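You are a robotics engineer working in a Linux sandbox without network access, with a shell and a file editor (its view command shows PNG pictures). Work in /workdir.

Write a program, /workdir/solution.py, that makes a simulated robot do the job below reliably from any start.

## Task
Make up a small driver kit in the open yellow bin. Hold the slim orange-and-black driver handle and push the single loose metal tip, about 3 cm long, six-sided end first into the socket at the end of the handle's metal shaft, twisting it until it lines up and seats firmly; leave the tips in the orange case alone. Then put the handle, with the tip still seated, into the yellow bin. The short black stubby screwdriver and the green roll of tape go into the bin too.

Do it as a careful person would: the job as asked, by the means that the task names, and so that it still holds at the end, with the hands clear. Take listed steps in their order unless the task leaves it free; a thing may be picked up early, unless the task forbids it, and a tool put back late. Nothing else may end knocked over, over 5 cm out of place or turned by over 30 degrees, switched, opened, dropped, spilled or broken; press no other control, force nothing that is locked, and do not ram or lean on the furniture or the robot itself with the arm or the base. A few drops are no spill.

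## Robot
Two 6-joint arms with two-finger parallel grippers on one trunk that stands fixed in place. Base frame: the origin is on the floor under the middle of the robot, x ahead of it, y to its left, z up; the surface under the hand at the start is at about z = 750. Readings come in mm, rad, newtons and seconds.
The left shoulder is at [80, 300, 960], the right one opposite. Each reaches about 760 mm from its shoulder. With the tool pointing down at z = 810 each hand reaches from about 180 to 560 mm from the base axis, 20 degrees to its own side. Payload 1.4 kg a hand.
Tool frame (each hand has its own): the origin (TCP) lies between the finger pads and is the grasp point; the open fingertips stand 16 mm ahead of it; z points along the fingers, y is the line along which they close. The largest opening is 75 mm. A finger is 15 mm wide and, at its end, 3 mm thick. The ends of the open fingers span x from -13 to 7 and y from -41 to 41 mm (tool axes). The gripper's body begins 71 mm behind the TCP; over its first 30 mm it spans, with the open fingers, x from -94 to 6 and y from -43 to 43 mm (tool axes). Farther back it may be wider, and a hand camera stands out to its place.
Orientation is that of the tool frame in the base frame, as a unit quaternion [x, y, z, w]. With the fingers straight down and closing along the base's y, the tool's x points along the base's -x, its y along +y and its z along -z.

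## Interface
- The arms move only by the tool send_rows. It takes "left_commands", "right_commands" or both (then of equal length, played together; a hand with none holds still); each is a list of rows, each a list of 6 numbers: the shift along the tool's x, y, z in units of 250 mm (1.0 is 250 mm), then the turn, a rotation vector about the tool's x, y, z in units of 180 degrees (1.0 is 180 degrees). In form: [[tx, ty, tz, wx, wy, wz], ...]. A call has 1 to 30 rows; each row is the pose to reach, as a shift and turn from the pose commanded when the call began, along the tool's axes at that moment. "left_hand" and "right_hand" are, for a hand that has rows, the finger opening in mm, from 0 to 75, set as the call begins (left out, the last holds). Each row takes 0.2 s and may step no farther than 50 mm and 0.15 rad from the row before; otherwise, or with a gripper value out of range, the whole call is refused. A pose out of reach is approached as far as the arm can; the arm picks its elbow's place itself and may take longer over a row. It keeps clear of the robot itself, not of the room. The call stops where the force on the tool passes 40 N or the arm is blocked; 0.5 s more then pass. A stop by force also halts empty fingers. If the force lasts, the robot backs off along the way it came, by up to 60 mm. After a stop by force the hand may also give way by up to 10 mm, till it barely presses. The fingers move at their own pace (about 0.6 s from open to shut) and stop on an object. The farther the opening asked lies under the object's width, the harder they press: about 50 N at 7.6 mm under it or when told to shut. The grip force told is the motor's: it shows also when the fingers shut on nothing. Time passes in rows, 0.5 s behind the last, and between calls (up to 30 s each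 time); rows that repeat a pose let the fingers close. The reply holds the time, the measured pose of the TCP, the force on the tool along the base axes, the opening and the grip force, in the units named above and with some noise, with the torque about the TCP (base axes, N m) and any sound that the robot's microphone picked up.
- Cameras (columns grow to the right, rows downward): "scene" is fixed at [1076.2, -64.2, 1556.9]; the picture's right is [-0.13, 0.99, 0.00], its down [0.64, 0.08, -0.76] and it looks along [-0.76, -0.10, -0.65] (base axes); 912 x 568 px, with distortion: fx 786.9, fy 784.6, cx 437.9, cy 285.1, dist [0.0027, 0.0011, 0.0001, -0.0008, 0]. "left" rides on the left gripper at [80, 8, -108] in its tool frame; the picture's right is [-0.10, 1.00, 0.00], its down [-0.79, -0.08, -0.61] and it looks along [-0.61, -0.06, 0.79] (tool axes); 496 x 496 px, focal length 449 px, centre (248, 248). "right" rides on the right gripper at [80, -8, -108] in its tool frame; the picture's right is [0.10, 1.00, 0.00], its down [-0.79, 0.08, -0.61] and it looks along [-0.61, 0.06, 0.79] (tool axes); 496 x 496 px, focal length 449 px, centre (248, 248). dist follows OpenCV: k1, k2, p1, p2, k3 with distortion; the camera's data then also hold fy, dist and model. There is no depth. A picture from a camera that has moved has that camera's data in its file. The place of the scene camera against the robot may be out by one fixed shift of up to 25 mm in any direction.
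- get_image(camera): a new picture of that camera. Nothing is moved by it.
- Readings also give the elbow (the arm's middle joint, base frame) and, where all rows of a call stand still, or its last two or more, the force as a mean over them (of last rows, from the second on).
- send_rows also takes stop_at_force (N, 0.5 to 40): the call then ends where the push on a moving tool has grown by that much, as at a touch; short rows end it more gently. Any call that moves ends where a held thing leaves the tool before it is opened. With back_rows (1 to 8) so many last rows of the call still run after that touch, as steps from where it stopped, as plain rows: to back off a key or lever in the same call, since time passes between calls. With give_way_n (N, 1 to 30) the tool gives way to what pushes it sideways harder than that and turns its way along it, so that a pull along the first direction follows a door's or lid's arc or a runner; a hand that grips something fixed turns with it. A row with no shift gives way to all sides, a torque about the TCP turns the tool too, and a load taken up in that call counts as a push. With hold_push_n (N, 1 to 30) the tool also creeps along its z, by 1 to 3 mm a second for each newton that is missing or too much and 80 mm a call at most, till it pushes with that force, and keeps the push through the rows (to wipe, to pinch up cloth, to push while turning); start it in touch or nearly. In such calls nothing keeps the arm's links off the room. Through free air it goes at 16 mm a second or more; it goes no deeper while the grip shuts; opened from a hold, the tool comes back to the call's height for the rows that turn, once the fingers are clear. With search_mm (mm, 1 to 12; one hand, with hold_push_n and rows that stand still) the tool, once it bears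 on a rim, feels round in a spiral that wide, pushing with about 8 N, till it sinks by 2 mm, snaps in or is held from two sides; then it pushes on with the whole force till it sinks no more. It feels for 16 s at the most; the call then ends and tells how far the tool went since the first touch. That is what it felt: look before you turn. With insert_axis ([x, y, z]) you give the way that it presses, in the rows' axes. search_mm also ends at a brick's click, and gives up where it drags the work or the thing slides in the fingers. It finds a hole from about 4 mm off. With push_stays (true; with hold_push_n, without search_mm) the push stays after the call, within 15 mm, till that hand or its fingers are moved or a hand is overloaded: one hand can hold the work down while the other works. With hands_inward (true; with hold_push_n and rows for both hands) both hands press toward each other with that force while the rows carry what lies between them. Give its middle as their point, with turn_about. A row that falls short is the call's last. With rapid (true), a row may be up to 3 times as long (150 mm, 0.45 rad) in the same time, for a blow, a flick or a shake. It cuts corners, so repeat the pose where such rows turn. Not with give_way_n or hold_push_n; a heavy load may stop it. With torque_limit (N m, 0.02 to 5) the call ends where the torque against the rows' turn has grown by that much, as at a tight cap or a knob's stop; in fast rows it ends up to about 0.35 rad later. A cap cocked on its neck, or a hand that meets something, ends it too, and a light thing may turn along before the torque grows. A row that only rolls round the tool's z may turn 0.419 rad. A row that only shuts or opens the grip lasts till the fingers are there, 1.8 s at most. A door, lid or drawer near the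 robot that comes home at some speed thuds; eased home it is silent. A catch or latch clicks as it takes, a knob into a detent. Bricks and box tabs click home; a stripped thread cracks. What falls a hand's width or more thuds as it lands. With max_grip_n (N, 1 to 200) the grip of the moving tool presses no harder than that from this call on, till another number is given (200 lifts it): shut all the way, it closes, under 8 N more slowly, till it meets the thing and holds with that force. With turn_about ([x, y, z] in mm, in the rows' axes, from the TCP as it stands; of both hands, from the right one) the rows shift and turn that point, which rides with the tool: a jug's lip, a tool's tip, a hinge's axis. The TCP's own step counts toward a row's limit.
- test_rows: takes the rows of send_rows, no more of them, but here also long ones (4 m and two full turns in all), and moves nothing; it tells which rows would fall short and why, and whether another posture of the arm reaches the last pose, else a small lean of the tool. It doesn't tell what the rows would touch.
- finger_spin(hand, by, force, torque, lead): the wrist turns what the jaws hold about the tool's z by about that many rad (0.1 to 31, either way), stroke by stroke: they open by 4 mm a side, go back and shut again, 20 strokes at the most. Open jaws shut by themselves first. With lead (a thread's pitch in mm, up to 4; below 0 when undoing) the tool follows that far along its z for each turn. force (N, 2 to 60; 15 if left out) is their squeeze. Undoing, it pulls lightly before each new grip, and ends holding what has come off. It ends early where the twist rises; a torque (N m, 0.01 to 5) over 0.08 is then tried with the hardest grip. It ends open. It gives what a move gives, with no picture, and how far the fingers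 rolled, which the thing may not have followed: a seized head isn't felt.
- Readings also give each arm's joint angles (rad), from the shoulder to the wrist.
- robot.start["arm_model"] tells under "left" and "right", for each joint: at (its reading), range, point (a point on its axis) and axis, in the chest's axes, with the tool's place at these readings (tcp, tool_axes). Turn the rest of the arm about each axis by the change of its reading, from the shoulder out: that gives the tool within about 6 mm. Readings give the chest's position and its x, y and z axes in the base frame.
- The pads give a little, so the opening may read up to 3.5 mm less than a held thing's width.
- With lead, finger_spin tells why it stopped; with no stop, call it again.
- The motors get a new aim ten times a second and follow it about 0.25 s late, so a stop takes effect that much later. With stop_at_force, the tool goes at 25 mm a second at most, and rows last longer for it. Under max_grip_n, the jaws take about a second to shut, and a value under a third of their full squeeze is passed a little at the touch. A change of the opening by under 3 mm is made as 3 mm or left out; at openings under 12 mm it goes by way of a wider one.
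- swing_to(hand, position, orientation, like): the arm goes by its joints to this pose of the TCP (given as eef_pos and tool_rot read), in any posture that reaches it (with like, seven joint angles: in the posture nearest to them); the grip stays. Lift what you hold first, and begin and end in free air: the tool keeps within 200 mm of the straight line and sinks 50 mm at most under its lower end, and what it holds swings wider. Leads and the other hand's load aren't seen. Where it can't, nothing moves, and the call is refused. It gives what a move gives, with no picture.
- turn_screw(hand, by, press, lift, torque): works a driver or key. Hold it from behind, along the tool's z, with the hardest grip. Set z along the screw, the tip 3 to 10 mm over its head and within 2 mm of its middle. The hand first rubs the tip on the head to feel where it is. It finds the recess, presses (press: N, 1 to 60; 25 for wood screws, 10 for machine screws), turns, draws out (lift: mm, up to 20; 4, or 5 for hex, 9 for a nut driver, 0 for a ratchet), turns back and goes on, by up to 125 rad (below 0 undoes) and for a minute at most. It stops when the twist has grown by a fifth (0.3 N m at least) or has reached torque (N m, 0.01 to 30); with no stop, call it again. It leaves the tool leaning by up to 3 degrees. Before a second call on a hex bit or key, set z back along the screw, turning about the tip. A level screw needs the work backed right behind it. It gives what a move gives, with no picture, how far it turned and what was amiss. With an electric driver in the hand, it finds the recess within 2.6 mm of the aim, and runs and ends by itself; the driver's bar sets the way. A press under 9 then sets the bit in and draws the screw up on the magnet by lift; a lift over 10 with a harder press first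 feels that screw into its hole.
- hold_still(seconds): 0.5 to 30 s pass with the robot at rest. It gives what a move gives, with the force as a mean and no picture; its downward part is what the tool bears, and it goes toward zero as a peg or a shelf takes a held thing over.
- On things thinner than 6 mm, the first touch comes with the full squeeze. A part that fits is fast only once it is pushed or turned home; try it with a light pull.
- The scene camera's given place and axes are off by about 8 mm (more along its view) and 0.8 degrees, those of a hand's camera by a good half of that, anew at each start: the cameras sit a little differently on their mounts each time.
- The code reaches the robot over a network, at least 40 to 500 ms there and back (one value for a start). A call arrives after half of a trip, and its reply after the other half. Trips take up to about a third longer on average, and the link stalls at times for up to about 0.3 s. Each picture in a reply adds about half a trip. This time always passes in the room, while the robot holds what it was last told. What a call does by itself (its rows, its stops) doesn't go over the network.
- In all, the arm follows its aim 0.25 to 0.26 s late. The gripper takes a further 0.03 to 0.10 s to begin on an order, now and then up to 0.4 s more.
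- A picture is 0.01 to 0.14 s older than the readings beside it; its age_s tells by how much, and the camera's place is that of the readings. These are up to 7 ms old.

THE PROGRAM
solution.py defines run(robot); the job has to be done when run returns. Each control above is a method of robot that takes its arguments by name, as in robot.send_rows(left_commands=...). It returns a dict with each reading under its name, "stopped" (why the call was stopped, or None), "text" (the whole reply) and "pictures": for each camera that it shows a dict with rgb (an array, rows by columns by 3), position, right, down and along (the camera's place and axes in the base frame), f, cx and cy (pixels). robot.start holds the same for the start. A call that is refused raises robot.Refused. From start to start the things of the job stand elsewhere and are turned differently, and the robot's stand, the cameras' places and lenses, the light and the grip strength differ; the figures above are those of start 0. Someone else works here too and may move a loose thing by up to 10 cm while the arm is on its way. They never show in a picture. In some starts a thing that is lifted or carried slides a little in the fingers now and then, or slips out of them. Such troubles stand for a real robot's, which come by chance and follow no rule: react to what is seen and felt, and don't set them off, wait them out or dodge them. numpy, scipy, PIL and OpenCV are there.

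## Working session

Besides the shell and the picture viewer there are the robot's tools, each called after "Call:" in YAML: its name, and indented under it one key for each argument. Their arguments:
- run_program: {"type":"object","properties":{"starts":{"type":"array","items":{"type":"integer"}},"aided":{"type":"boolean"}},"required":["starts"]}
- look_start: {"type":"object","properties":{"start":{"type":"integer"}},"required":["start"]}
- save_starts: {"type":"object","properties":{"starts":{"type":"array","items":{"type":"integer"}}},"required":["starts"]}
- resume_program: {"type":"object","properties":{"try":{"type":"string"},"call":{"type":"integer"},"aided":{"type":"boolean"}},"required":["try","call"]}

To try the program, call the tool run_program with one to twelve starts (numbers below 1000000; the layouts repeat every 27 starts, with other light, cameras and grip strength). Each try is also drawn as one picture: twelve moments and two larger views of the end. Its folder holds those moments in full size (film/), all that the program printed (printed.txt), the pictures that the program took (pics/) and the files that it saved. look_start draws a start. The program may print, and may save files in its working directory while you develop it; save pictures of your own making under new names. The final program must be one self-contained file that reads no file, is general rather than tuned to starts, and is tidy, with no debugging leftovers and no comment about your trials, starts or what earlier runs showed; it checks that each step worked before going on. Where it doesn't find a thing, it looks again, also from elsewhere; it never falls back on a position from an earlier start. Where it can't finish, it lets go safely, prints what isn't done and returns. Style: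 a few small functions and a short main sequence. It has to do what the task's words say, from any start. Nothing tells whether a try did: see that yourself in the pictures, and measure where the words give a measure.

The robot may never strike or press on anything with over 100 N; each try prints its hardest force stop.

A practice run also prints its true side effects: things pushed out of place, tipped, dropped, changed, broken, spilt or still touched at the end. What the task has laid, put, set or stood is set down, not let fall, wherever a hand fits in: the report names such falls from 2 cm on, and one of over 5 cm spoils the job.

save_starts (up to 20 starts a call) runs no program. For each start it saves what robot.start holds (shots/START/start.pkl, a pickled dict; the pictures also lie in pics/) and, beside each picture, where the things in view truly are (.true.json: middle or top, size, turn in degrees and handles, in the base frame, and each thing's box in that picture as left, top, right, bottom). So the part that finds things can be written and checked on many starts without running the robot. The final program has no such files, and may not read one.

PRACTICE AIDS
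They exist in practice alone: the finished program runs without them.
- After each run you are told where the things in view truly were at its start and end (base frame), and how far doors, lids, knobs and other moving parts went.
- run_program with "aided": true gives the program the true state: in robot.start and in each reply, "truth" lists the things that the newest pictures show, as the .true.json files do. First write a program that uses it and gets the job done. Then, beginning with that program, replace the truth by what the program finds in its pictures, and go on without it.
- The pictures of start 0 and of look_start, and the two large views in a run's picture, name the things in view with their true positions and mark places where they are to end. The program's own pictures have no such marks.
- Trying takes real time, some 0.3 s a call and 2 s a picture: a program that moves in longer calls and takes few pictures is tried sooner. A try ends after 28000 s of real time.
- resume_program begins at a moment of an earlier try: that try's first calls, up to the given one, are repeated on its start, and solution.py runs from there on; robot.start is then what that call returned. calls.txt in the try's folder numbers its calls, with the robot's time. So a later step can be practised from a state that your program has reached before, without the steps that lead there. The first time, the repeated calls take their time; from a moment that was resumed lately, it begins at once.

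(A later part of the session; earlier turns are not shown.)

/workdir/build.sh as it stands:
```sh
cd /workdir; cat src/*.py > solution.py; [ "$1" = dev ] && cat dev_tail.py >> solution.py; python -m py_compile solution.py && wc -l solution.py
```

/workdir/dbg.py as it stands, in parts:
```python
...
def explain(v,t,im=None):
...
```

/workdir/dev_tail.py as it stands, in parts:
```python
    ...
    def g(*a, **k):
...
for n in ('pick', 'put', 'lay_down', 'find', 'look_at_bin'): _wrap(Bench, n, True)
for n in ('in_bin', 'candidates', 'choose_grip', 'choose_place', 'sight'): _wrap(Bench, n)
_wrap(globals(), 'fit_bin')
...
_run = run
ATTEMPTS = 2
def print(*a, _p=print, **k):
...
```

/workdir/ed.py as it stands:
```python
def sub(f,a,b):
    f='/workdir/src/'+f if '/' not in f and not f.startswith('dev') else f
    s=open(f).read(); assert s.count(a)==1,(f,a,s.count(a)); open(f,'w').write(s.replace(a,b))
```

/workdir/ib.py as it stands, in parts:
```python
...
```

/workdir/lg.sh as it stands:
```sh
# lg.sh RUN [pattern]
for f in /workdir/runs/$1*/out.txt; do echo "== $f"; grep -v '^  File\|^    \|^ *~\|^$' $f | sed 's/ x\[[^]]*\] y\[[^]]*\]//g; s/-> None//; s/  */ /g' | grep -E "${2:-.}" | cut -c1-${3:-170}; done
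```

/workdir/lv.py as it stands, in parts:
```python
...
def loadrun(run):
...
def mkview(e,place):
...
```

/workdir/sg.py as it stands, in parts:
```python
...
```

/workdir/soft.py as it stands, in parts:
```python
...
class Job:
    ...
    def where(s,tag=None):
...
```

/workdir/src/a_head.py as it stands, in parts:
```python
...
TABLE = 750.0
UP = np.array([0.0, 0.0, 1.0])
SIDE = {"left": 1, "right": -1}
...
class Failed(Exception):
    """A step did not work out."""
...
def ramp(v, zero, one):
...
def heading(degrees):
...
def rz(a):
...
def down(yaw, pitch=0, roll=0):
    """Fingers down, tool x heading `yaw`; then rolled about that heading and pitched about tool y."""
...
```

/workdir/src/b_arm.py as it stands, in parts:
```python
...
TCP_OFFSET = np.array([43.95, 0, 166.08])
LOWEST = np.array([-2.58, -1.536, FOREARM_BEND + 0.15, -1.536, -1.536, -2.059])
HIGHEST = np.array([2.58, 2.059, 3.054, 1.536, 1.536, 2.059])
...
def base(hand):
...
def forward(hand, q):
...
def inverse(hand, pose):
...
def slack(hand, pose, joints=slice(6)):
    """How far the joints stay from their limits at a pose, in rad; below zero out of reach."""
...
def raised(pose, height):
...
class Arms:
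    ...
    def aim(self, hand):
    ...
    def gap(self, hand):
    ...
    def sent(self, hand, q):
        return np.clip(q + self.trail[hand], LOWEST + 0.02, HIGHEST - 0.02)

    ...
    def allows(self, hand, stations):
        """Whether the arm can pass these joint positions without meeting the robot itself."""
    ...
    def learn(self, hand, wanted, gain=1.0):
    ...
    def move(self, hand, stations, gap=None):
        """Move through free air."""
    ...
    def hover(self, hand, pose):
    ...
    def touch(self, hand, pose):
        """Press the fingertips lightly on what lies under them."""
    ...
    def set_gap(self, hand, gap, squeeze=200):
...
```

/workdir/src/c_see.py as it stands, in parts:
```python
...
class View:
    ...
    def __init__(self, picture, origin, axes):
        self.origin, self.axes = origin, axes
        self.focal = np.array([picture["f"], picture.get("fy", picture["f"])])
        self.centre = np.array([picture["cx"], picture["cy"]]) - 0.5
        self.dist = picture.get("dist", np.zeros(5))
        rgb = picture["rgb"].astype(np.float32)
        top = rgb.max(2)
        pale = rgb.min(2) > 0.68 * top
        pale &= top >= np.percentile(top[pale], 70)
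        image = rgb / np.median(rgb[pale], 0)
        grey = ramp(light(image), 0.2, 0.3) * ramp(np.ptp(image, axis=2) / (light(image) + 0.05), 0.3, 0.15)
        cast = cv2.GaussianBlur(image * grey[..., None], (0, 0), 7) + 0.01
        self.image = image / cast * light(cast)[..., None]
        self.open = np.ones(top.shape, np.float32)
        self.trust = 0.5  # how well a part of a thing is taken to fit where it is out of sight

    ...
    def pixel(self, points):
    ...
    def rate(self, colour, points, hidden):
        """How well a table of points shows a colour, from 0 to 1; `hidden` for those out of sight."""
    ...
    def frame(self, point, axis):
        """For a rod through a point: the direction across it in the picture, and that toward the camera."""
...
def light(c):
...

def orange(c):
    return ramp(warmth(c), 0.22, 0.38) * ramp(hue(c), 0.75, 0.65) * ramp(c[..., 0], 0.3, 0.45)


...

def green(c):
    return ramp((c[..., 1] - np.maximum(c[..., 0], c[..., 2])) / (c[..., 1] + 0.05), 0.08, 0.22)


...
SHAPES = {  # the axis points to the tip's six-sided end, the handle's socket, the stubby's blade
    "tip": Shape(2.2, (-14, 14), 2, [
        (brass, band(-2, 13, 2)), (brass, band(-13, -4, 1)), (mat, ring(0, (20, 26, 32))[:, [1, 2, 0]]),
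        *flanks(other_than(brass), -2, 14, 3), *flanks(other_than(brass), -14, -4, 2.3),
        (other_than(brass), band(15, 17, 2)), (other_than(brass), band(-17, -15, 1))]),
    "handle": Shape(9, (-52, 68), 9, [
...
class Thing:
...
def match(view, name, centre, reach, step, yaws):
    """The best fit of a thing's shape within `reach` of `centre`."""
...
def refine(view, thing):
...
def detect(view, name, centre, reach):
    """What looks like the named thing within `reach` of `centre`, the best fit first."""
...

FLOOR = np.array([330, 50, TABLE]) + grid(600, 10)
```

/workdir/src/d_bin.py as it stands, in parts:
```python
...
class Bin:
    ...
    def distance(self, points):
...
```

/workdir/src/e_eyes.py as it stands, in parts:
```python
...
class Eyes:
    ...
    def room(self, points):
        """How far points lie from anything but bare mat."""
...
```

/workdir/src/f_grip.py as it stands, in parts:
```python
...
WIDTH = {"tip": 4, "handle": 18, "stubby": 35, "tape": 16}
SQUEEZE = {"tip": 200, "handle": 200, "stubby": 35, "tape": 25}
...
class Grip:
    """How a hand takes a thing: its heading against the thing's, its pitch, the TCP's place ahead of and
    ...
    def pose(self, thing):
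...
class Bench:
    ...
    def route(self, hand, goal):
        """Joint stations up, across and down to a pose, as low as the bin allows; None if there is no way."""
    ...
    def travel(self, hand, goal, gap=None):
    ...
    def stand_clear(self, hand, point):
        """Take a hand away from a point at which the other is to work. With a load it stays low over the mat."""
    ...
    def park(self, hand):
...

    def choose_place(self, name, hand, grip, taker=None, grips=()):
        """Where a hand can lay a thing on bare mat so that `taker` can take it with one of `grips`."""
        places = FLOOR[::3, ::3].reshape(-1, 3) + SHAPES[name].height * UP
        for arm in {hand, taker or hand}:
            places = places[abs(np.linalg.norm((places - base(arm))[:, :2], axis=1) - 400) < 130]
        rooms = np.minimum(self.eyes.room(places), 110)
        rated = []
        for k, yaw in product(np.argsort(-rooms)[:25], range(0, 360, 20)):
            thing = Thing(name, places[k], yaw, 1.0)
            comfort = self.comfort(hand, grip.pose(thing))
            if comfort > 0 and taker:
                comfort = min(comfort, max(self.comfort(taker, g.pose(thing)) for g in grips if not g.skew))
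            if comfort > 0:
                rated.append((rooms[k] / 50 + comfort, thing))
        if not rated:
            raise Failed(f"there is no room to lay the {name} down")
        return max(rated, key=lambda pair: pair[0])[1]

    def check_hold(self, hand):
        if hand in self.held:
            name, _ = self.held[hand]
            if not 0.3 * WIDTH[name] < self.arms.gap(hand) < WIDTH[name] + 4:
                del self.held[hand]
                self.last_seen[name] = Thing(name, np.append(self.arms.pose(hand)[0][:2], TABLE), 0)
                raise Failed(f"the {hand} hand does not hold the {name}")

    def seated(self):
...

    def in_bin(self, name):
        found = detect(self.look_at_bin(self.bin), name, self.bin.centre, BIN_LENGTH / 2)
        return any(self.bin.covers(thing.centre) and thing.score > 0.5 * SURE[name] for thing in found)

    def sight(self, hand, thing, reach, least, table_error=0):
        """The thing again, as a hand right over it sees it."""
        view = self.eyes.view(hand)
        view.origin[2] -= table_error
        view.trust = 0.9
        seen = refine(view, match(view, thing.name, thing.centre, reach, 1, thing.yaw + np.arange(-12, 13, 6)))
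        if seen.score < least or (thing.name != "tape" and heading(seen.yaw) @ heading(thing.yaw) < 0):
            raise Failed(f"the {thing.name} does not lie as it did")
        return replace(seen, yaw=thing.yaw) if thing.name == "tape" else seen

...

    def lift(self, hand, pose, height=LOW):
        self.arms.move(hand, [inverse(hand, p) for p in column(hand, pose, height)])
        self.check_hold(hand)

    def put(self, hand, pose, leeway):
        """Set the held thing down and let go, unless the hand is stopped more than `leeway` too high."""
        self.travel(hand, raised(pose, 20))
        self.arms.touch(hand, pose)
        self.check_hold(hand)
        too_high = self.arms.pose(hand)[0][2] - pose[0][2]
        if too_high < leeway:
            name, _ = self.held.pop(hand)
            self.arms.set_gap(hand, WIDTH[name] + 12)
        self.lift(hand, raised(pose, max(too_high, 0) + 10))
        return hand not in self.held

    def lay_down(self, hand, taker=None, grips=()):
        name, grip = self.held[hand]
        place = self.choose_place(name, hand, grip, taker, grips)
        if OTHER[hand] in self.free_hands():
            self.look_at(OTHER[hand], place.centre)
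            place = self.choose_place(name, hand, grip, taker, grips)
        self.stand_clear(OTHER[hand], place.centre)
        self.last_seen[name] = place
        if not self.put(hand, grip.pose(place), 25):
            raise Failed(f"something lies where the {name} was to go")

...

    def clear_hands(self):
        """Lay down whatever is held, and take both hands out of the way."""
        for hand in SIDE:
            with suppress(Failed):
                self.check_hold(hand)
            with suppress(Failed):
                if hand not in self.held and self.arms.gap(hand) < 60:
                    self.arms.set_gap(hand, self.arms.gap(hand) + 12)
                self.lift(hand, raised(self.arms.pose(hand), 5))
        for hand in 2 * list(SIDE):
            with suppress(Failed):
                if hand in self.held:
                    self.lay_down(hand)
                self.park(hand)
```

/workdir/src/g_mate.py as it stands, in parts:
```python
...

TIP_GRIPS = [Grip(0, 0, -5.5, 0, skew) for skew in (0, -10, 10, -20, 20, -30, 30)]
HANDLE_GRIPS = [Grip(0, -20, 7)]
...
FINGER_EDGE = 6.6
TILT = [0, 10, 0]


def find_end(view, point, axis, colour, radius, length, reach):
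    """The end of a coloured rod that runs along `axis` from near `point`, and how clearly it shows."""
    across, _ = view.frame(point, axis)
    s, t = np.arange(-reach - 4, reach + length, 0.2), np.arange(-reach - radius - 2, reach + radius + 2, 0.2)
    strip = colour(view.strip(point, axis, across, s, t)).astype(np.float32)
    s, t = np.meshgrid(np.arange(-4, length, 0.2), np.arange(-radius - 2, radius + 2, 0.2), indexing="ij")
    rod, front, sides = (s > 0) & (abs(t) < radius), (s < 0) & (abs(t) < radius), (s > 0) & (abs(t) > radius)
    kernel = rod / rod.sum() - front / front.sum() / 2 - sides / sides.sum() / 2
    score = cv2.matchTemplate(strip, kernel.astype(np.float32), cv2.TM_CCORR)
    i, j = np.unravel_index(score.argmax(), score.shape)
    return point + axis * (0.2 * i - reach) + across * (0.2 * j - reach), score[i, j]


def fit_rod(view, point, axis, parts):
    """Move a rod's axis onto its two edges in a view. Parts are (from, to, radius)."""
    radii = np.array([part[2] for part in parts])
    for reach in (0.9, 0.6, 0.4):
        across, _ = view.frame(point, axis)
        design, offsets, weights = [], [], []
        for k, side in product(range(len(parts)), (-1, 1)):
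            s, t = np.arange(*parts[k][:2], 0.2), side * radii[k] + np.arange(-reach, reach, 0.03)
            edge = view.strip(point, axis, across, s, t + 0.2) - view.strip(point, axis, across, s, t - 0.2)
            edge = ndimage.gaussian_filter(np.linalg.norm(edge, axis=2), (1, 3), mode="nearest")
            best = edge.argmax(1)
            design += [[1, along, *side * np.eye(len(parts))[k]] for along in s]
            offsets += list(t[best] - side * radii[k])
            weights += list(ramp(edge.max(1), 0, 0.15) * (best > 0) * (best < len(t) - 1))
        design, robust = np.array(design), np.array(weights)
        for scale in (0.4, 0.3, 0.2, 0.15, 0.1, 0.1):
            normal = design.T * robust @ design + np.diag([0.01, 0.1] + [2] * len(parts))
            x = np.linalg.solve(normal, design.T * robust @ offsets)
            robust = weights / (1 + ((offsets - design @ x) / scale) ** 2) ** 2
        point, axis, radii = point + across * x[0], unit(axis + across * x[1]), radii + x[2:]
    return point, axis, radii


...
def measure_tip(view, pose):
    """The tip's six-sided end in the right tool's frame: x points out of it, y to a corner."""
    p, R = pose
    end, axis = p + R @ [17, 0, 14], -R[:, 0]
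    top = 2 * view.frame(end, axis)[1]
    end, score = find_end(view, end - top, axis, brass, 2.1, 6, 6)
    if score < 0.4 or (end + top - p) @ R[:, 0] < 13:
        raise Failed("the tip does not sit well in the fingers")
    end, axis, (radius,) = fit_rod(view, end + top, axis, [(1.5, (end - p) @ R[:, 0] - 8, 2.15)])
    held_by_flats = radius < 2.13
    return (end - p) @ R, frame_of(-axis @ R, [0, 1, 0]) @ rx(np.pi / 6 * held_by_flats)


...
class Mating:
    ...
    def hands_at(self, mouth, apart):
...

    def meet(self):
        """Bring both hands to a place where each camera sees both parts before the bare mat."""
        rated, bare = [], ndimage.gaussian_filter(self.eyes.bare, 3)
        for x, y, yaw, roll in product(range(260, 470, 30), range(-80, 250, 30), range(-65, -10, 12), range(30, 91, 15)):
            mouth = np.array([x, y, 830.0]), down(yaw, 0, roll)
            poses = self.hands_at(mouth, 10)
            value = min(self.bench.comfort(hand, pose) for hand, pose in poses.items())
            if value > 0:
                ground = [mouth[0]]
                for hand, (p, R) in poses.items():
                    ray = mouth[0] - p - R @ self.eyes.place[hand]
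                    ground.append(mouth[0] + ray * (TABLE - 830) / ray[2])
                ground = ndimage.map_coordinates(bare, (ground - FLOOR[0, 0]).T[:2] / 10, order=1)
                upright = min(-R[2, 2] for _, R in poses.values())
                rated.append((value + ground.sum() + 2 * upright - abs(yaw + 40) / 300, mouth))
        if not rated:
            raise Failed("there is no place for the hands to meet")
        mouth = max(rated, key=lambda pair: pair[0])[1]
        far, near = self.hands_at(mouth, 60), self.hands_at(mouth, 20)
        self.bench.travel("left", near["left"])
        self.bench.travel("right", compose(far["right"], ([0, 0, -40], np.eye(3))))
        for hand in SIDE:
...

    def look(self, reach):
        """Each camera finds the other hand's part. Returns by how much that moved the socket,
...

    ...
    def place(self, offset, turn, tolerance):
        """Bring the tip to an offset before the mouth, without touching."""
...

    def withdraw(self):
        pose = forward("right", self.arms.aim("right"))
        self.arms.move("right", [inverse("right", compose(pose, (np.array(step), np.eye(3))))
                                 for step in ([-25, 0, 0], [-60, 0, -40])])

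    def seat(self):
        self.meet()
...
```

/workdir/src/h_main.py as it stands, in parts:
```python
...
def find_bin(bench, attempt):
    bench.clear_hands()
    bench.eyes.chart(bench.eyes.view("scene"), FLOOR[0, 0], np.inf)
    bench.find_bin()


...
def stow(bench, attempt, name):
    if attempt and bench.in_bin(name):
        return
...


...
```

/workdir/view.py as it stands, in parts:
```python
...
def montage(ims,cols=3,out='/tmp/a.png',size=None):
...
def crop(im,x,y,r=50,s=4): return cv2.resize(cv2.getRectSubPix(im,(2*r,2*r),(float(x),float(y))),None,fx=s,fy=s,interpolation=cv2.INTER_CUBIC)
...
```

```bash
cd /workdir; cat > /tmp/e.py <<'EOF'
from ed import sub
sub('c_see.py', """(light(image) + 0.05), 0.3, 0.15)
""", """(light(image) + 0.05), 0.3, 0.15)
        grey *= ramp(greenness(image), 0.07, 0.03)
""")
sub('c_see.py', """def green(c):
    return ramp((c[..., 1] - np.maximum(c[..., 0], c[..., 2])) / (c[..., 1] + 0.05), 0.08, 0.22)
""", """def green(c):
    return ramp(greenness(c), 0.08, 0.2)
""")
sub('c_see.py', """def orange(c):""", """def greenness(c):
    return (c[..., 1] - np.maximum(c[..., 0], c[..., 2])) / (c[..., 1] + 0.05)


def orange(c):""")
sub('b_arm.py', "FOREARM_BEND + 0.15", "FOREARM_BEND + 0.35")
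sub('b_arm.py', """        return np.clip(q + self.trail[hand], LOWEST + 0.02, HIGHEST - 0.02)""",
"""        now = self.command[hand]
        return np.clip(q + self.trail[hand], np.minimum(LOWEST + 0.02, now), np.maximum(HIGHEST - 0.02, now))""")

s = open('src/g_mate.py').read()
a, b = s.index('def find_end('), s.index('def fit_rod(')
fe = s[a:b]
open('src/g_mate.py', 'w').write(s[:a] + s[b:])
sub('c_see.py', "FLOOR = np.array([330", fe + '''def find_tip_end(view, end, axis, reach):
    """The middle of the tip's six-sided end, whose face shows, and how clearly."""
    rim = 2 * view.frame(end, axis)[1]
    seen, score = find_end(view, end - rim, axis, brass, 2.1, 8, reach)
    return seen + rim, score


FLOOR = np.array([330''')
sub('g_mate.py', '''    end, axis = p + R @ [17, 0, 14], -R[:, 0]
    top = 2 * view.frame(end, axis)[1]
    end, score = find_end(view, end - top, axis, brass, 2.1, 6, 6)
    if score < 0.4 or (end + top - p) @ R[:, 0] < 13:
        raise Failed("the tip does not sit well in the fingers")
    end, axis, (radius,) = fit_rod(view, end + top, axis, [(1.5, (end - p) @ R[:, 0] - 8, 2.15)])
''', '''    end, score = find_tip_end(view, p + R @ [18, 0, 14], -R[:, 0], 7)
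    ahead = (end - p) @ R[:, 0]
    if score < 0.4 or not 13 < ahead < 22:
        raise Failed("the tip does not sit well in the fingers")
    end, axis, (radius,) = fit_rod(view, end, -R[:, 0], [(1.5, ahead - 9, 2.15)])
''')
sub('g_mate.py', "Grip(0, 0, -5.5, 0, skew)", "Grip(0, 0, -4.7, 0, skew)")
sub('g_mate.py', "TILT = [0, 10, 0]\n", "TILT = [0, 10, 0]\nASIDE = np.array([0.4, 0, 0, 0, 0, 0])  # the left arm's swing away from the right hand\n")

s = open('src/g_mate.py').read()
a, b = s.index('    def meet(self):'), s.index('    def look(self, reach):')
s = s[:a] + '''    def meeting_places(self):
        """Poses of the socket at which each camera sees both parts before the bare mat, the best first."""
        rated, bare = [], ndimage.gaussian_filter(self.eyes.bare, 3)
        for x, y, yaw, roll in product(range(300, 470, 30), range(-80, 250, 30), range(-65, -10, 12), range(30, 91, 15)):
            mouth = np.array([x, y, 830.0]), down(yaw, 0, roll)
            poses = self.hands_at(mouth, 10)
            value = min(self.bench.comfort(hand, pose) for hand, pose in poses.items())
            if value > 0:
                ground = [mouth[0]]
                for hand, (p, R) in poses.items():
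                    ray = mouth[0] - p - R @ self.eyes.place[hand]
                    ground.append(mouth[0] + ray * (TABLE - 830) / ray[2])
                ground = ndimage.map_coordinates(bare, (ground - FLOOR[0, 0]).T[:2] / 10, order=1)
                upright = min(-R[2, 2] for _, R in poses.values())
                rated.append((value + ground.sum() + 2 * upright - abs(yaw + 40) / 300, mouth))
        return [mouth for _, mouth in sorted(rated, key=lambda pair: -pair[0])]

    def meet(self):
        """Bring the right hand to a meeting place, and swing the left one in from outside."""
        bench, arms = self.bench, self.arms
        for mouth in self.meeting_places()[:60:2]:
            bench.stand_clear("left", mouth[0])
            poses = self.hands_at(mouth, 35)
            way = bench.route("right", poses["right"])
            if way and arms.allows("right", [*way, inverse("right", self.hands_at(mouth, 60)["right"])]):
                arms.move("right", way)
                left = inverse("left", poses["left"])
                way = bench.route("left", forward("left", left + ASIDE))
                if way and arms.allows("left", [*way, left]):
                    arms.move("left", way)
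                    return arms.move("left", [left])
        raise Failed("there is no place for the hands to meet")

''' + s[b:]
a, b = s.index('    def withdraw(self):'), s.index('    def seat(self):')
s = s[:a] + '''    def withdraw(self):
        p, R = forward("right", self.arms.aim("right"))
        self.arms.move("right", [inverse("right", (p - 32 * R[:, 0], R))])
        self.arms.move("left", [self.arms.aim("left") + ASIDE])

''' + s[b:]
open('src/g_mate.py', 'w').write(s)

s = open('src/f_grip.py').read()
a, b = s.index('    def sight(self'), s.index('    def lift(self')
s = s[:a] + '''    def sight(self, hand, thing):
        """The thing again, as a hand right over it sees it."""
        view = self.eyes.view(hand)
        view.trust = 0.9
        seen = refine(view, match(view, thing.name, thing.centre, 15, 1, thing.yaw + np.arange(-12, 13, 6)))
        if seen.score < 0.45:
            raise Failed(f"the {thing.name} does not lie as it did")
        return seen if heading(seen.yaw) @ heading(thing.yaw) > 0 else replace(seen, yaw=thing.yaw)

    def sight_tip(self, hand, tip, table_error):
        """The tip again, placed by its six-sided end, from a hand that stands on the mat round it."""
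        view, end = self.eyes.view(hand), tip.centre + 14 * heading(tip.yaw)
        view.origin[2] -= table_error
        seen, score = find_tip_end(view, end, -heading(tip.yaw), 9)
        if score < 0.5:
            raise Failed("the tip does not lie between the fingers")
        return replace(tip, centre=tip.centre + (seen - end) * [1, 1, 0])

    def settle(self, hand, thing, grip):
        """Set the open fingers on the mat round a thing, till they are in place. Returns the thing as last seen."""
        table_error = 0
        for _ in range(6):
            goal = raised(grip.pose(thing), table_error)
            if slack(hand, goal) < 0:
                raise Failed(f"the {thing.name} lies too far away")
            self.arms.touch(hand, goal)
            p = self.arms.pose(hand)[0]
            table_error = p[2] - TABLE - 15
            if table_error > 12:
                raise Failed(f"the fingers came down on top of something at the {thing.name}")
            self.arms.learn(hand, inverse(hand, (np.append(goal[0][:2], p[2]), goal[1])), 0.8)
            if thing.name == "tip":
                thing = self.sight_tip(hand, thing, table_error)
            ahead, beside, _ = (p - grip.pose(thing)[0]) @ rz(np.radians(thing.yaw + grip.turn))
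            if abs(ahead) < (0.9 if thing.name == "tip" and grip.ahead else 3.5) and abs(beside) < 3.5:
                break
        return thing

    def pick(self, hand, thing, grip):
        name, arms = thing.name, self.arms
        above = raised(grip.pose(thing), max(2 * SHAPES[name].height + 10, 24))
        self.travel(hand, above, WIDTH[name] + 18)
        arms.hover(hand, above)
        thing = self.sight(hand, thing)
        if name == "tip" and grip.skew:  # a first pinch turns it square to the fingers
            thing = self.settle(hand, thing, replace(grip, ahead=0))
            arms.set_gap(hand, 0)
            arms.set_gap(hand, WIDTH[name] + 18)
            thing, grip = replace(thing, yaw=thing.yaw + grip.skew), replace(grip, skew=0)
        self.settle(hand, thing, grip)
        self.held[hand] = name, replace(grip, skew=0)
        arms.set_gap(hand, 0, SQUEEZE[name])
        self.check_hold(hand)
        self.lift(hand, raised(arms.pose(hand), 10))

''' + s[b:]
a, b = s.index('    def choose_place(self'), s.index('    def check_hold(self')
s = s[:a] + '''    def choose_place(self, name, hand, grip, taker=None, grips=()):
        """Where a hand can lay a thing on bare mat so that `taker` can take it with one of `grips`."""
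        places = FLOOR[::3, ::3].reshape(-1, 3) + SHAPES[name].height * UP
        strain = np.max([abs(np.linalg.norm((places - base(arm))[:, :2], axis=1) - 390) for arm in (hand, taker or hand)], 0)
        values = np.minimum(self.eyes.room(places), 95) / 25 - (strain / 110) ** 2
        rated = []
        for k, yaw in product(np.argsort(-values)[:25], range(0, 360, 20)):
            thing = Thing(name, places[k], yaw, 1.0)
            comfort = self.comfort(hand, grip.pose(thing))
            if comfort > 0 and taker:
                comfort = min(comfort, max(self.comfort(taker, g.pose(thing)) for g in grips if not g.skew))
            if comfort > 0:
                rated.append((values[k] + 1.5 * comfort, thing))
        if not rated:
            raise Failed(f"there is no room to lay the {name} down")
        return max(rated, key=lambda pair: pair[0])[1]

''' + s[b:]
a = s.index('    def clear_hands(self')
s = s[:a] + '''    def recover(self):
        """After a setback, see what the hands still hold and raise them."""
        for hand in SIDE:
            with suppress(Failed):
                self.check_hold(hand)
            with suppress(Failed):
                self.lift(hand, raised(self.arms.pose(hand), 5))

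    def clear_hands(self):
        """Lay down whatever is held, and take both hands out of the way."""
        for hand in 2 * list(SIDE):
            with suppress(Failed):
                if hand in self.held:
                    self.lay_down(hand)
                self.park(hand)


'''
open('src/f_grip.py', 'w').write(s)
sub('f_grip.py', '''                del self.held[hand]
                self.last_seen[name] = Thing(name, np.append(self.arms.pose(hand)[0][:2], TABLE), 0)
                raise Failed(f"the {hand} hand does not hold the {name}")
''', '''                self.release(hand)
                raise Failed(f"the {hand} hand does not hold the {name}")

    def release(self, hand):
        name, _ = self.held.pop(hand)
        self.last_seen[name] = Thing(name, np.append(self.arms.pose(hand)[0][:2], TABLE), 0, 1.0)
        self.arms.set_gap(hand, min(max(WIDTH[name], self.arms.gap(hand)) + 12, 75))
''')
sub('f_grip.py', '''            name, _ = self.held.pop(hand)
            self.arms.set_gap(hand, WIDTH[name] + 12)
''', '''            self.release(hand)
''')
sub('f_grip.py', '''        self.last_seen[name] = place
''', '')
sub('f_grip.py', '''    def in_bin(self, name):
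        found =''', '''    def in_bin(self, name):
        """Whether a thing was let go at the bin and shows in it."""
        if name not in self.last_seen or self.bin.distance(self.last_seen[name].centre) > 40:
            return False
        found =''')
sub('h_main.py', '''    if attempt and bench.in_bin(name):''', '''    if bench.in_bin(name):''')
sub('h_main.py', '''            bench.clear_hands()
    return False''', '''            bench.recover()
            if attempt:
                bench.clear_hands()
    return False''')
EOF
PYTHONPATH=. python /tmp/e.py; sed -i "s/'choose_place', 'sight')/'choose_place', 'sight', 'sight_tip')/; s/^ATTEMPTS = 2/ATTEMPTS = 3/" dev_tail.py; sh build.sh dev; python ib.py 032_start29 tape '(283,296)' 032_start30 tape '(330,)'
```

```text
1375 solution.py
283 1 tape [ 581.4 -193.3  759.5] 0 0.53 .29 .93 .97
296 1 tape [ 582.1 -191.2  759.5] 0 0.52 .29 .95 .94
330 1 tape [ 509.1 -296.9  759.5] 0 0.69 .48 .99 1
```

```bash
cd /workdir; python - <<'EOF'
from ed import sub
sub('c_see.py', "ramp(greenness(c), 0.08, 0.2)", "ramp(greenness(c), 0.05, 0.15)")
sub('c_see.py', "ramp(greenness(image), 0.07, 0.03)", "ramp(greenness(image), 0.06, 0.03)")
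EOF
sh build.sh dev; python ib.py 032_start29 tape '(283,296)' 032_start30 tape '(330,)'
```

```text
1375 solution.py
283 1 tape [ 595.2 -190.5  759.5] 0 0.65 .45 1 .93
296 1 tape [ 595.1 -191.6  759.5] 0 0.69 .50 1 .94
330 1 tape [ 509.3 -297.3  759.5] 0 0.85 .74 .98 1
```

Call:
run_program:
  starts: [28,29,30,31]

```text
start 28: the program ran to its end; ended at 651 s after 435 calls; force stops 0; side effects: none; picture: runs/033_start28/film.png
truly, at the start (base frame, mm): bit handle middle [470.0, 150.0, 759.0], turned -90.0 degrees; parts bin middle [507.0, -278.0, 816.0], turned 91.0 degrees; insulating tape middle [366.0, -22.0, 759.0], turned -26.0 degrees; stubby screwdriver middle [428.0, 233.0, 766.0], turned -57.0 degrees; tweezers leg middle [602.0, 303.0, 754.0], turned to -0.0 degrees (shut 0.0, open 6.0); tweezers middle [608.0, 306.0, 754.0], turned 90.0 degrees; T10 star bit middle [430.0, -65.0, 752.0], turned -90.0 degrees; steel parts dish middle [680.0, 350.0, 759.0], turned 86.0 degrees; small plastic cup middle [650.0, 530.0, 772.0], turned 90.0 degrees; foam swab middle [668.0, 584.0, 753.0], turned 1.0 degrees; modem card middle [828.0, 315.0, 754.0], turned 78.0 degrees
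truly, at the end (base frame, mm): bit handle middle [482.0, -316.0, 763.0], turned -90.0 degrees; parts bin middle [509.0, -281.0, 813.0], turned 90.0 degrees; insulating tape middle [577.0, -268.0, 764.0], turned -44.0 degrees; stubby screwdriver middle [379.0, 63.0, 766.0], turned -65.0 degrees; tweezers leg middle [602.0, 303.0, 754.0], turned to -0.0 degrees (shut 0.0, open 6.0); tweezers middle [608.0, 306.0, 754.0], turned 90.0 degrees; bench socket switch middle [665.0, -499.0, 789.0], turned to -14.0 degrees (shut -14.0, open 14.0); small plastic cup middle [650.0, 530.0, 772.0], turned 90.0 degrees; foam swab middle [668.0, 584.0, 753.0], turned 1.0 degrees; steel parts dish middle [680.0, 350.0, 759.0], turned 86.0 degrees
truly, parts that move: tweezers leg turns from 0 (shut) to 6 (open) degrees: -0 at the start, -0 to -0 on the way, -0 at the end; bench socket switch turns from -14 (shut) to 14 (open) degrees: -14 at the start, -14 to -14 on the way, -14 at the end; disc drive eject button slides from 0 (shut) to 2 (open) mm: -0 at the start, -0 to -0 on the way, -0 at the end; disc drive tray slides from 0 (shut) to 95 (open) mm: 0 at the start, 0 to 0 on the way, 0 at the end; bit case lid turns from 0 (shut) to 180 (open) degrees: 180 at the start, 180 to 180 on the way, 180 at the end; multimeter dial turns from 0 (shut) to 120 (open) degrees: 0 at the start, 0 to 0 on the way, 0 at the end
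Setback: something lies where the handle was to go.
Setback: something lies where the handle was to go.
Setback: the handle does not show in the bin.
Not done: the handle is not in the bin.
Setback: the stubby does not lie as it did.
Setback: the stubby does not lie as it did.
Setback: the stubby does not lie as it did.
Not done: the stubby is not in the bin.

start 29: the program ran to its end; ended at 1054 s after 768 calls; force stops 0; side effects: tape on the floor; picture: runs/033_start29/film.png
truly, at the start (base frame, mm): bit handle middle [470.0, 200.0, 759.0], turned -90.0 degrees; parts bin middle [507.0, -228.0, 816.0], turned 91.0 degrees; insulating tape middle [472.0, 119.0, 759.0], turned -102.0 degrees; stubby screwdriver middle [446.0, 276.0, 766.0], turned -81.0 degrees; tweezers leg middle [602.0, 353.0, 754.0], turned to -0.0 degrees (shut 0.0, open 6.0); tweezers middle [608.0, 356.0, 754.0], turned 90.0 degrees; steel parts dish middle [680.0, 400.0, 759.0], turned 86.0 degrees; T10 star bit middle [430.0, -15.0, 752.0], turned -90.0 degrees
truly, at the end (base frame, mm): bit handle middle [384.0, 73.0, 760.0], turned 155.0 degrees; parts bin middle [496.0, -198.0, 814.0], turned 79.0 degrees; stubby screwdriver middle [394.0, -24.0, 766.0], turned -154.0 degrees; tweezers leg middle [602.0, 353.0, 754.0], turned to -0.0 degrees (shut 0.0, open 6.0); tweezers middle [608.0, 356.0, 754.0], turned 90.0 degrees; steel parts dish middle [680.0, 400.0, 759.0], turned 86.0 degrees; T10 star bit middle [356.0, -48.0, 752.0], turned 41.0 degrees
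truly, parts that move: tweezers leg turns from 0 (shut) to 6 (open) degrees: -0 at the start, -0 to -0 on the way, -0 at the end; disc drive eject button slides from 0 (shut) to 2 (open) mm: -0 at the start, -0 to -0 on the way, -0 at the end; bit case lid turns from 0 (shut) to 180 (open) degrees: 180 at the start, 180 to 180 on the way, 180 at the end; bench socket switch turns from -14 (shut) to 14 (open) degrees: -14 at the start, -14 to -14 on the way, -14 at the end; disc drive tray slides from 0 (shut) to 95 (open) mm: 0 at the start, 0 to 0 on the way, 0 at the end; multimeter dial turns from 0 (shut) to 120 (open) degrees: 0 at the start, 0 to 0 on the way, 0 at the end
Setback: a move was cut short: out of reach.
Setback: the tip did not enter the socket.
Setback: the cameras do not agree where the socket is.
Not done: the handle is not in the bin.
Setback: the stubby does not lie as it did.
Setback: the stubby does not lie as it did.
Setback: the stubby does not lie as it did.
Not done: the stubby is not in the bin.
Setback: the tape does not lie as it did.
Setback: the tape was not found.
Setback: the tape was not found.
Not done: the tape is not in the bin.
Not done: the tip is not seated in the handle.

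start 30: the program ran to its end; ended at 449 s after 323 calls; force stops 0; side effects: none; picture: runs/033_start30/film.png
truly, at the start (base frame, mm): bit handle middle [420.0, 100.0, 759.0], turned -90.0 degrees; parts bin middle [457.0, -328.0, 816.0], turned 91.0 degrees; insulating tape middle [483.0, -12.0, 759.0], turned 19.0 degrees; stubby screwdriver middle [454.0, 191.0, 766.0], turned -33.0 degrees; tweezers leg middle [552.0, 253.0, 754.0], turned to -0.0 degrees (shut 0.0, open 6.0); tweezers middle [558.0, 256.0, 754.0], turned 90.0 degrees; T10 star bit middle [380.0, -115.0, 752.0], turned -90.0 degrees; steel parts dish middle [630.0, 300.0, 759.0], turned 86.0 degrees; small plastic cup middle [600.0, 480.0, 772.0], turned 90.0 degrees; foam swab middle [618.0, 534.0, 753.0], turned 1.0 degrees; soldering iron plug middle [615.0, -470.0, 807.0], turned 90.0 degrees; modem card middle [778.0, 265.0, 754.0], turned 78.0 degrees; laptop speaker middle [783.0, 224.0, 756.0], turned 105.0 degrees; multimeter middle [662.0, 600.0, 770.0], turned 90.0 degrees; soldering iron cord middle [731.0, -277.0, 778.0]; bit case lid middle [815.0, 247.0, 753.0], turned to 180.0 degrees (shut 0.0, open 180.0)
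truly, at the end (base frame, mm): bit handle middle [441.0, -354.0, 763.0], turned -90.0 degrees; parts bin middle [459.0, -326.0, 813.0], turned 91.0 degrees; insulating tape middle [521.0, -299.0, 764.0], turned 54.0 degrees; stubby screwdriver middle [443.0, -303.0, 770.0], turned -178.0 degrees; soldering iron plug middle [615.0, -470.0, 807.0], turned 90.0 degrees; small plastic cup middle [600.0, 480.0, 772.0], turned 90.0 degrees; tweezers leg middle [552.0, 253.0, 754.0], turned to -0.0 degrees (shut 0.0, open 6.0); foam swab middle [618.0, 534.0, 753.0], turned 1.0 degrees; bench socket switch middle [615.0, -549.0, 789.0], turned to -14.0 degrees (shut -14.0, open 14.0); tweezers middle [558.0, 256.0, 754.0], turned 90.0 degrees; steel parts dish middle [630.0, 300.0, 759.0], turned 86.0 degrees; multimeter middle [662.0, 600.0, 770.0], turned 90.0 degrees; disc drive eject button middle [679.0, -328.0, 765.0], slid to -0.0 (shut 0.0, open 2.0)
truly, parts that move: tweezers leg turns from 0 (shut) to 6 (open) degrees: -0 at the start, -0 to -0 on the way, -0 at the end; bit case lid turns from 0 (shut) to 180 (open) degrees: 180 at the start, 180 to 180 on the way, 180 at the end; disc drive tray slides from 0 (shut) to 95 (open) mm: 0 at the start, 0 to 0 on the way, 0 at the end; bench socket switch turns from -14 (shut) to 14 (open) degrees: -14 at the start, -14 to -14 on the way, -14 at the end; disc drive eject button slides from 0 (shut) to 2 (open) mm: -0 at the start, -0 to -0 on the way, -0 at the end
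Setback: the handle does not show in the bin.
Setback: a move was cut short: stopped in row 4 (left hand): the held thing left the tool; the commanded pose is now the measured one.
Setback: a move was cut short: stopped in row 11 (left hand): the held thing left the tool; the commanded pose is now the measured one.

start 31: the program ran to its end; ended at 826 s after 703 calls; force stops 0; side effects: none; picture: runs/033_start31/film.png
truly, at the start (base frame, mm): bit handle middle [370.0, 0.0, 759.0], turned -90.0 degrees; parts bin middle [407.0, -428.0, 816.0], turned 91.0 degrees; insulating tape middle [475.0, -46.0, 759.0], turned 20.0 degrees; stubby screwdriver middle [384.0, 131.0, 766.0], turned -123.0 degrees; T10 star bit middle [330.0, -215.0, 752.0], turned -90.0 degrees; small plastic cup middle [550.0, 380.0, 772.0], turned 90.0 degrees; tweezers leg middle [502.0, 153.0, 754.0], turned to -0.0 degrees (shut 0.0, open 6.0); tweezers middle [508.0, 156.0, 754.0], turned 90.0 degrees; foam swab middle [568.0, 434.0, 753.0], turned 1.0 degrees; steel parts dish middle [580.0, 200.0, 759.0], turned 86.0 degrees; soldering iron cord middle [681.0, -377.0, 778.0]; disc drive tray middle [683.0, -404.0, 764.0], slid to 0.0 (shut 0.0, open 95.0); soldering iron plug middle [565.0, -570.0, 807.0], turned 90.0 degrees; laptop bottom shell middle [681.0, -117.0, 775.0], turned 90.0 degrees; disc drive middle [694.0, -407.0, 765.0], turned 97.0 degrees; palm rest middle [702.0, -411.0, 756.0], turned 90.0 degrees
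truly, at the end (base frame, mm): bit handle middle [387.0, -457.0, 763.0], turned -90.0 degrees; parts bin middle [408.0, -427.0, 812.0], turned 91.0 degrees; insulating tape middle [473.0, -401.0, 763.0], turned 80.0 degrees; stubby screwdriver middle [393.0, -410.0, 763.0], turned -175.0 degrees; soldering iron plug middle [565.0, -570.0, 807.0], turned 90.0 degrees; bench socket switch middle [565.0, -649.0, 789.0], turned to -14.0 degrees (shut -14.0, open 14.0); tweezers leg middle [502.0, 153.0, 754.0], turned to -0.0 degrees (shut 0.0, open 6.0); tweezers middle [508.0, 156.0, 754.0], turned 90.0 degrees; steel parts dish middle [580.0, 200.0, 759.0], turned 86.0 degrees; soldering iron cord middle [681.0, -380.0, 777.0]; disc drive tray middle [683.0, -404.0, 764.0], slid to 0.0 (shut 0.0, open 95.0); disc drive middle [694.0, -407.0, 765.0], turned 97.0 degrees
truly, parts that move: tweezers leg turns from 0 (shut) to 6 (open) degrees: -0 at the start, -0 to -0 on the way, -0 at the end; disc drive tray slides from 0 (shut) to 95 (open) mm: 0 at the start, 0 to 0 on the way, 0 at the end; bench socket switch turns from -14 (shut) to 14 (open) degrees: -14 at the start, -14 to -14 on the way, -14 at the end; disc drive eject button slides from 0 (shut) to 2 (open) mm: -0 at the start, -0 to -0 on the way, -0 at the end; bit case lid turns from 0 (shut) to 180 (open) degrees: 180 at the start, 180 to 180 on the way, 180 at the end; multimeter dial turns from 0 (shut) to 120 (open) degrees: 0 at the start, 0 to 0 on the way, 0 at the end
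Setback: a move was cut short: out of reach.
Setback: the handle does not show in the bin.
Setback: the handle was not found.
Not done: the handle is not in the bin.
Setback: the stubby does not lie as it did.
Setback: the tape does not show in the bin.
Setback: the tape was not found.
Setback: the tape was not found.
Not done: the tape is not in the bin.
```

```bash
cd /workdir; sh lg.sh 033_start28 'put|touch|PRINT|sight |set_gap|measure|HEARD|in_bin|STOP|pick' 125 | head -62
```

```text
== /workdir/runs/033_start28/out.txt
[13] in_bin handle -> False 
[23] pick left handle[472.6 143.2] 180 s1.00 G(0,-20,7,0,0)
 [27] sight left handle[472.6 143.2] 180 s1.00 -> handle[472.2 142. ] 181 s0.94 
 [28] touch left [465.2 141.9 765. ] [1.5 0.1 5.3]
 [29] set_gap left 0 200 17.5
[46] pick right tip[432.6 -55.9] 89 s0.98 G(0,0,-4.7,0,10)
 [51] sight right tip[432.6 -55.9] 89 s0.98 -> tip[432.6 -58.9] 87 s0.92 
 [52] touch right [432.6 -58.9 765. ] [ 2.2 -0.7 3. ]
 [54] touch right [430.7 -58.2 768. ] [-0.6 1. -0.1]
 [56] set_gap right 0 3.1
 [57] set_gap right 22 22.0
 [58] touch right [431.3 -62.5 765. ] [ 0.3 -1.1 2.8]
 [60] set_gap right 0 200 3.1
[63] measure socket [ 50.6 -0.1 -11.5] [-5.1 0. 0.5] tip [18. 0.1 14. ] [0. 0. 0.5]
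[77] measure socket [ 50.1 0.1 -11.3] [4.4 0.5 0.4] tip [18. -0.4 14. ] [30. 0.2 0.5]
[97] measure socket [ 50.1 0.2 -11.3] [1.6 0.6 0.4] tip [18. -0.4 14. ] [30. 0.1 0.4]
[115] HEARD snap
 [126] put left [508.8 -3.1 765. ] 25
 [129] touch left [508.8 -3.1 765. ] [ 1.3 -0.1 5.7]
 [130] set_gap left 30 30.4
[150] pick left handle[525.6 17.4] 88 s0.52 G(0,-35,7.0,0,0)
 [155] sight left handle[525.6 17.4] 88 s0.52 -> handle[508.6 -3.2] 97 s0.48 
 [156] touch left [507.7 3.7 765. ] [2.4 1.9 7.4]
 [157] set_gap left 0 200 17.5
 [167] put left [326.5 -33.9 765. ] 25
 [170] touch left [326.5 -33.9 765. ] [ 14.4 -19.2 28.3]
[171] PRINT Setback: something lies where the handle was to go.
[173] in_bin handle -> False 
 [184] put left [326.5 26.1 765. ] 25
 [187] touch left [326.5 26.1 765. ] [ 17.8 -18. 26.6]
[188] PRINT Setback: something lies where the handle was to go.
 [201] put left [421.2 146.9 765. ] 25
 [205] touch left [421.2 146.9 765. ] [ 0.7 -0.1 3.6]
 [206] set_gap left 30 30.4
[216] in_bin handle -> False 
[225] pick left handle[417.3 121. ] 80 s1.00 G(0,0,0.0,0,0)
 [229] sight left handle[417.3 121. ] 80 s1.00 -> handle[416.7 120. ] 80 s0.99 
 [230] touch left [416.7 120. 765. ] [-1.1 1.9 2.3]
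 [231] set_gap left 0 200 17.5
 [243] put left [360. 80. 765.] 25
 [246] touch left [360. 80. 765.] [ 0.8 -1.3 1.4]
 [247] set_gap left 30 30.4
[259] pick right handle[363.4 79.7] 140 s1.00 G(0,0,-24.0,0,0)
 [264] sight right handle[363.4 79.7] 140 s1.00 -> handle[368.6 99.1] 135 s0.83 
 [265] touch right [385.6 82.1 765. ] [ 0.8 -1.5 4.6]
 [266] set_gap right 0 200 17.5
[270] put right [ 510.7 -307.3 768. ] 15
 [274] touch right [ 510.7 -307.3 768. ] [1.6 1.8 4.3]
 [275] set_gap right 30 30.4
[279] in_bin handle -> False 
[279] PRINT Setback: the handle does not show in the bin.
[289] PRINT Not done: the handle is not in the bin.
[289] in_bin stubby -> False 
[299] pick left stubby[412.2 254.6] 302 s0.93 G(180,0,0.0,0,0)
 [303] sight left stubby[412.2 254.6] 302 s0.93 -> stubby[412.4 254.4] 303 s0.90 
 [304] touch left [412.4 254.4 765. ] [ 0.7 -0.5 0.9]
 [305] set_gap left 0 35 34.3
 [317] put left [360. 80. 765.] 25
 [320] touch left [360. 80. 765.] [ 1.7 -0.7 1.3]
 [321] set_gap left 47 47.2
[333] pick right stubby[364.7 79.9] 294 s0.95 G(0,0,0.0,0,0)
```

```bash
cd /workdir; sh lg.sh 033_start28 . 150 | awk '/\[115\] HEARD/,/\[171\]/' | grep -v press; sh lg.sh 033_start28 'sight|pick|!!' 150 | awk '/\[333\]/,0' | head -8; python lv.py 033_start28 120 166
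```

```text
[115] HEARD snap
[120] lay_down left right (G(0,0,-24.0,0,0))
 [120] choose_place handle left G(0,-20,7,0,0) right (G(0,0,-24.0,0,0)) -> handle[510. -10.] 100 s1.00 
 [124] choose_place handle left G(0,-20,7,0,0) right (G(0,0,-24.0,0,0)) -> handle[510. -10.] 100 s1.00 
 [126] put left [508.8 -3.1 765. ] 25
 [129] touch left [508.8 -3.1 765. ] [ 1.3 -0.1 5.7]
 [130] set_gap left 30 30.4
[131] find handle
 [137] candidates handle [510.1 -3.2 750. ] 160 -> (handle[526.1 19.2] 87 s0.50, handle[543.1 -27.6] 279 s0.12) 
 [138] candidates handle [330. 50. 750.] 520 -> (handle[527.6 -13.6] 100 s0.91, handle[309. 5.] 20 s0.35) 
 [142] candidates handle [527.6 -13.6 759. ] 160 -> (handle[525.6 17.4] 88 s0.52, handle[527.4 -13.8] 308 s0.13) 
 [146] candidates handle [525.6 17.4 759. ] 130 -> (handle[517.2 25.4] 88 s0.45, handle[540.6 -20.6] 189 s0.18) 
[146] choose_grip handle[525.6 17.4] 88 s0.52 right (G(0,0,-24.0,0,0)) 
[150] choose_grip handle[525.6 17.4] 88 s0.52 left list24 -> G(0,-35,7.0,0,0) 
[150] pick left handle[525.6 17.4] 88 s0.52 G(0,-35,7.0,0,0)
 [155] sight left handle[525.6 17.4] 88 s0.52 -> handle[508.6 -3.2] 97 s0.48 
 [156] touch left [507.7 3.7 765. ] [2.4 1.9 7.4]
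 [157] set_gap left 0 200 17.5
[158] lay_down left right (G(0,0,-24.0,0,0))
 [158] choose_place handle left G(0,-35,7.0,0,0) right (G(0,0,-24.0,0,0)) -> handle[360. -70.] 180 s1.00 
 [165] choose_place handle left G(0,-35,7.0,0,0) right (G(0,0,-24.0,0,0)) -> handle[330. -40.] 120 s1.00 
 [167] put left [326.5 -33.9 765. ] 25
 [170] touch left [326.5 -33.9 765. ] [ 14.4 -19.2 28.3]
 [171] !! lay_down Failed('something lies where the handle was to go')
[333] pick right stubby[364.7 79.9] 294 s0.95 G(0,0,0.0,0,0)
 [338] !! sight Failed('the stubby does not lie as it did')
[354] pick right stubby[363.7 79.1] 294 s0.95 G(0,0,0.0,0,0)
 [359] !! sight Failed('the stubby does not lie as it did')
[381] pick right stubby[364.1 79.9] 294 s0.95 G(0,0,0.0,0,0)
 [386] !! sight Failed('the stubby does not lie as it did')
[407] pick right tape[366.6 -9.2] 0 s1.00 G(180,-20,4.0,24,0)
 [411] sight right tape[366.6 -9.2] 0 s1.00 -> tape[372.6 -11.2] 0 s0.78 
```

View /tmp/a.png

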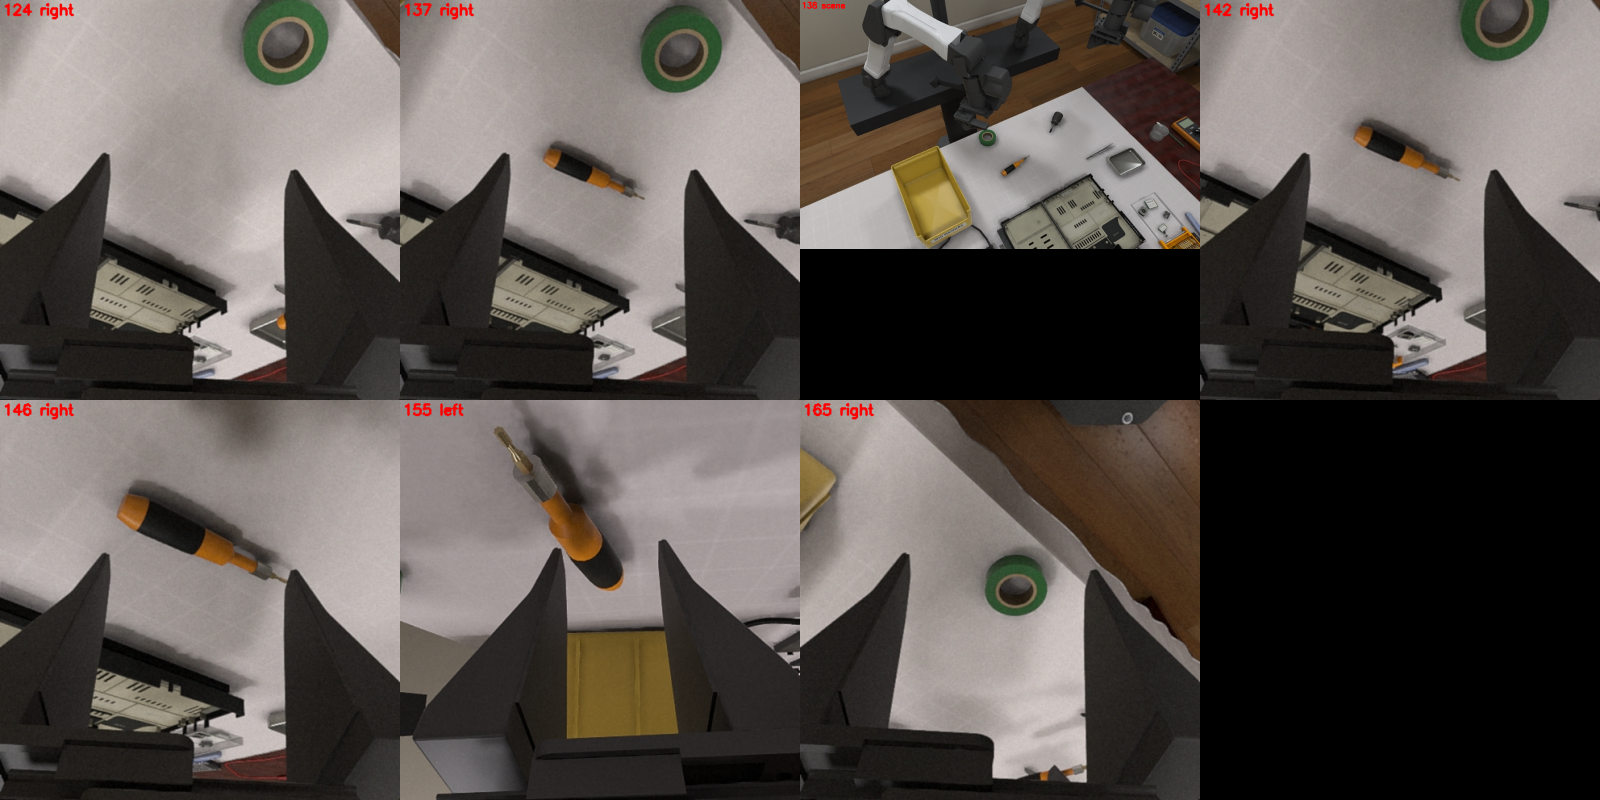

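```bash
cd /workdir; cat > dt.py <<'EOF'
# dt.py RUN name calls x y [..]: detections near a point
from dbg import *
ims=[]
A=sys.argv[1:]
for run,name,calls,x,y in zip(*[A[i::5] for i in range(5)]):
    L,place=loadrun(run)
    for e in L:
        if e[0] in eval(calls) and e[1]!='geo':
            v=mkview(e,place)
            im=cv2.resize(np.ascontiguousarray(e[2]['rgb'][...,::-1]),None,fx=2,fy=2,interpolation=cv2.INTER_CUBIC)
            ts=detect(v,name,np.array([float(x),float(y),750]),130); print(e[0],len(ts),end=' ')
            if ts: explain(v,ts[0],im); im=crop(im,*(v.pixel(ts[0].centre[None])[0]*2),300,1).copy()
            cv2.putText(im,f'{e[0]}',(3,38),0,1.2,(0,0,255),2); ims.append(im)
montage(ims,min(4,len(ims)),size=400)
EOF
python dt.py 033_start28 handle '(137,146)' 510 0 033_start28 handle '(279,)' 510 -280; cp /tmp/a.png /tmp/b.png; python sg.py 033_start28 '(338,)'; python - <<'EOF'
from lv import *
L,place=loadrun('033_start28'); bare=np.zeros(FLOOR.shape[:2]); ims=[cv2.imread('/tmp/a.png')]; first=True
for e in L:
    if e[1]=='geo' or e[0]>165: continue
    v=mkview(e,place)
    if e[1]=='scene':
        if first: bare=v.rate(mat,FLOOR,bare); first=False; ims.append(cv2.cvtColor((bare[::-1,::-1]*255).astype(np.uint8),cv2.COLOR_GRAY2BGR)[20:100,20:100])
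    elif e[3][e[1]+'_finger_gap']>73 and e[3][e[1]+'_eef_pos'][2]<960:
        p,R=pose(e[3],e[1]); s=R@[-.55,0,1]; c=v.origin+s*(750-v.origin[2])/s[2]
        bare=np.where(np.linalg.norm((FLOOR-c)[...,:2],axis=-1)<220,v.rate(mat,FLOOR,bare),bare)
    if e[0] in (124,165): ims.append(cv2.cvtColor((bare[::-1,::-1]*255).astype(np.uint8),cv2.COLOR_GRAY2BGR)[20:100,20:100])
ims=[cv2.resize(i,(400,400),interpolation=cv2.INTER_NEAREST) for i in ims]; b=cv2.imread('/tmp/b.png')
cv2.imwrite('/tmp/a.png',np.vstack([np.hstack([b,ims[0]]),np.hstack(ims[1:]+[ims[0]*0])]))
EOF
```

```text
137 2 handle [526.4  19.2 759. ] 87 0.5 .79 .87 .90 .94 .98 1 .50 .85
146 2 handle [517.2  25.4 759. ] 88 0.45 .77 .96 .85 1 1 1 .44 .70
279 2 handle [ 610.2 -192.   759. ] 250 0.13 .25 .32 .41 .94 .88 .84 .75 .81
338 stubby [367.5  83.3 767. ] 312 0.19 .71 .63 .56 1 .44 .90 .98 .36
```

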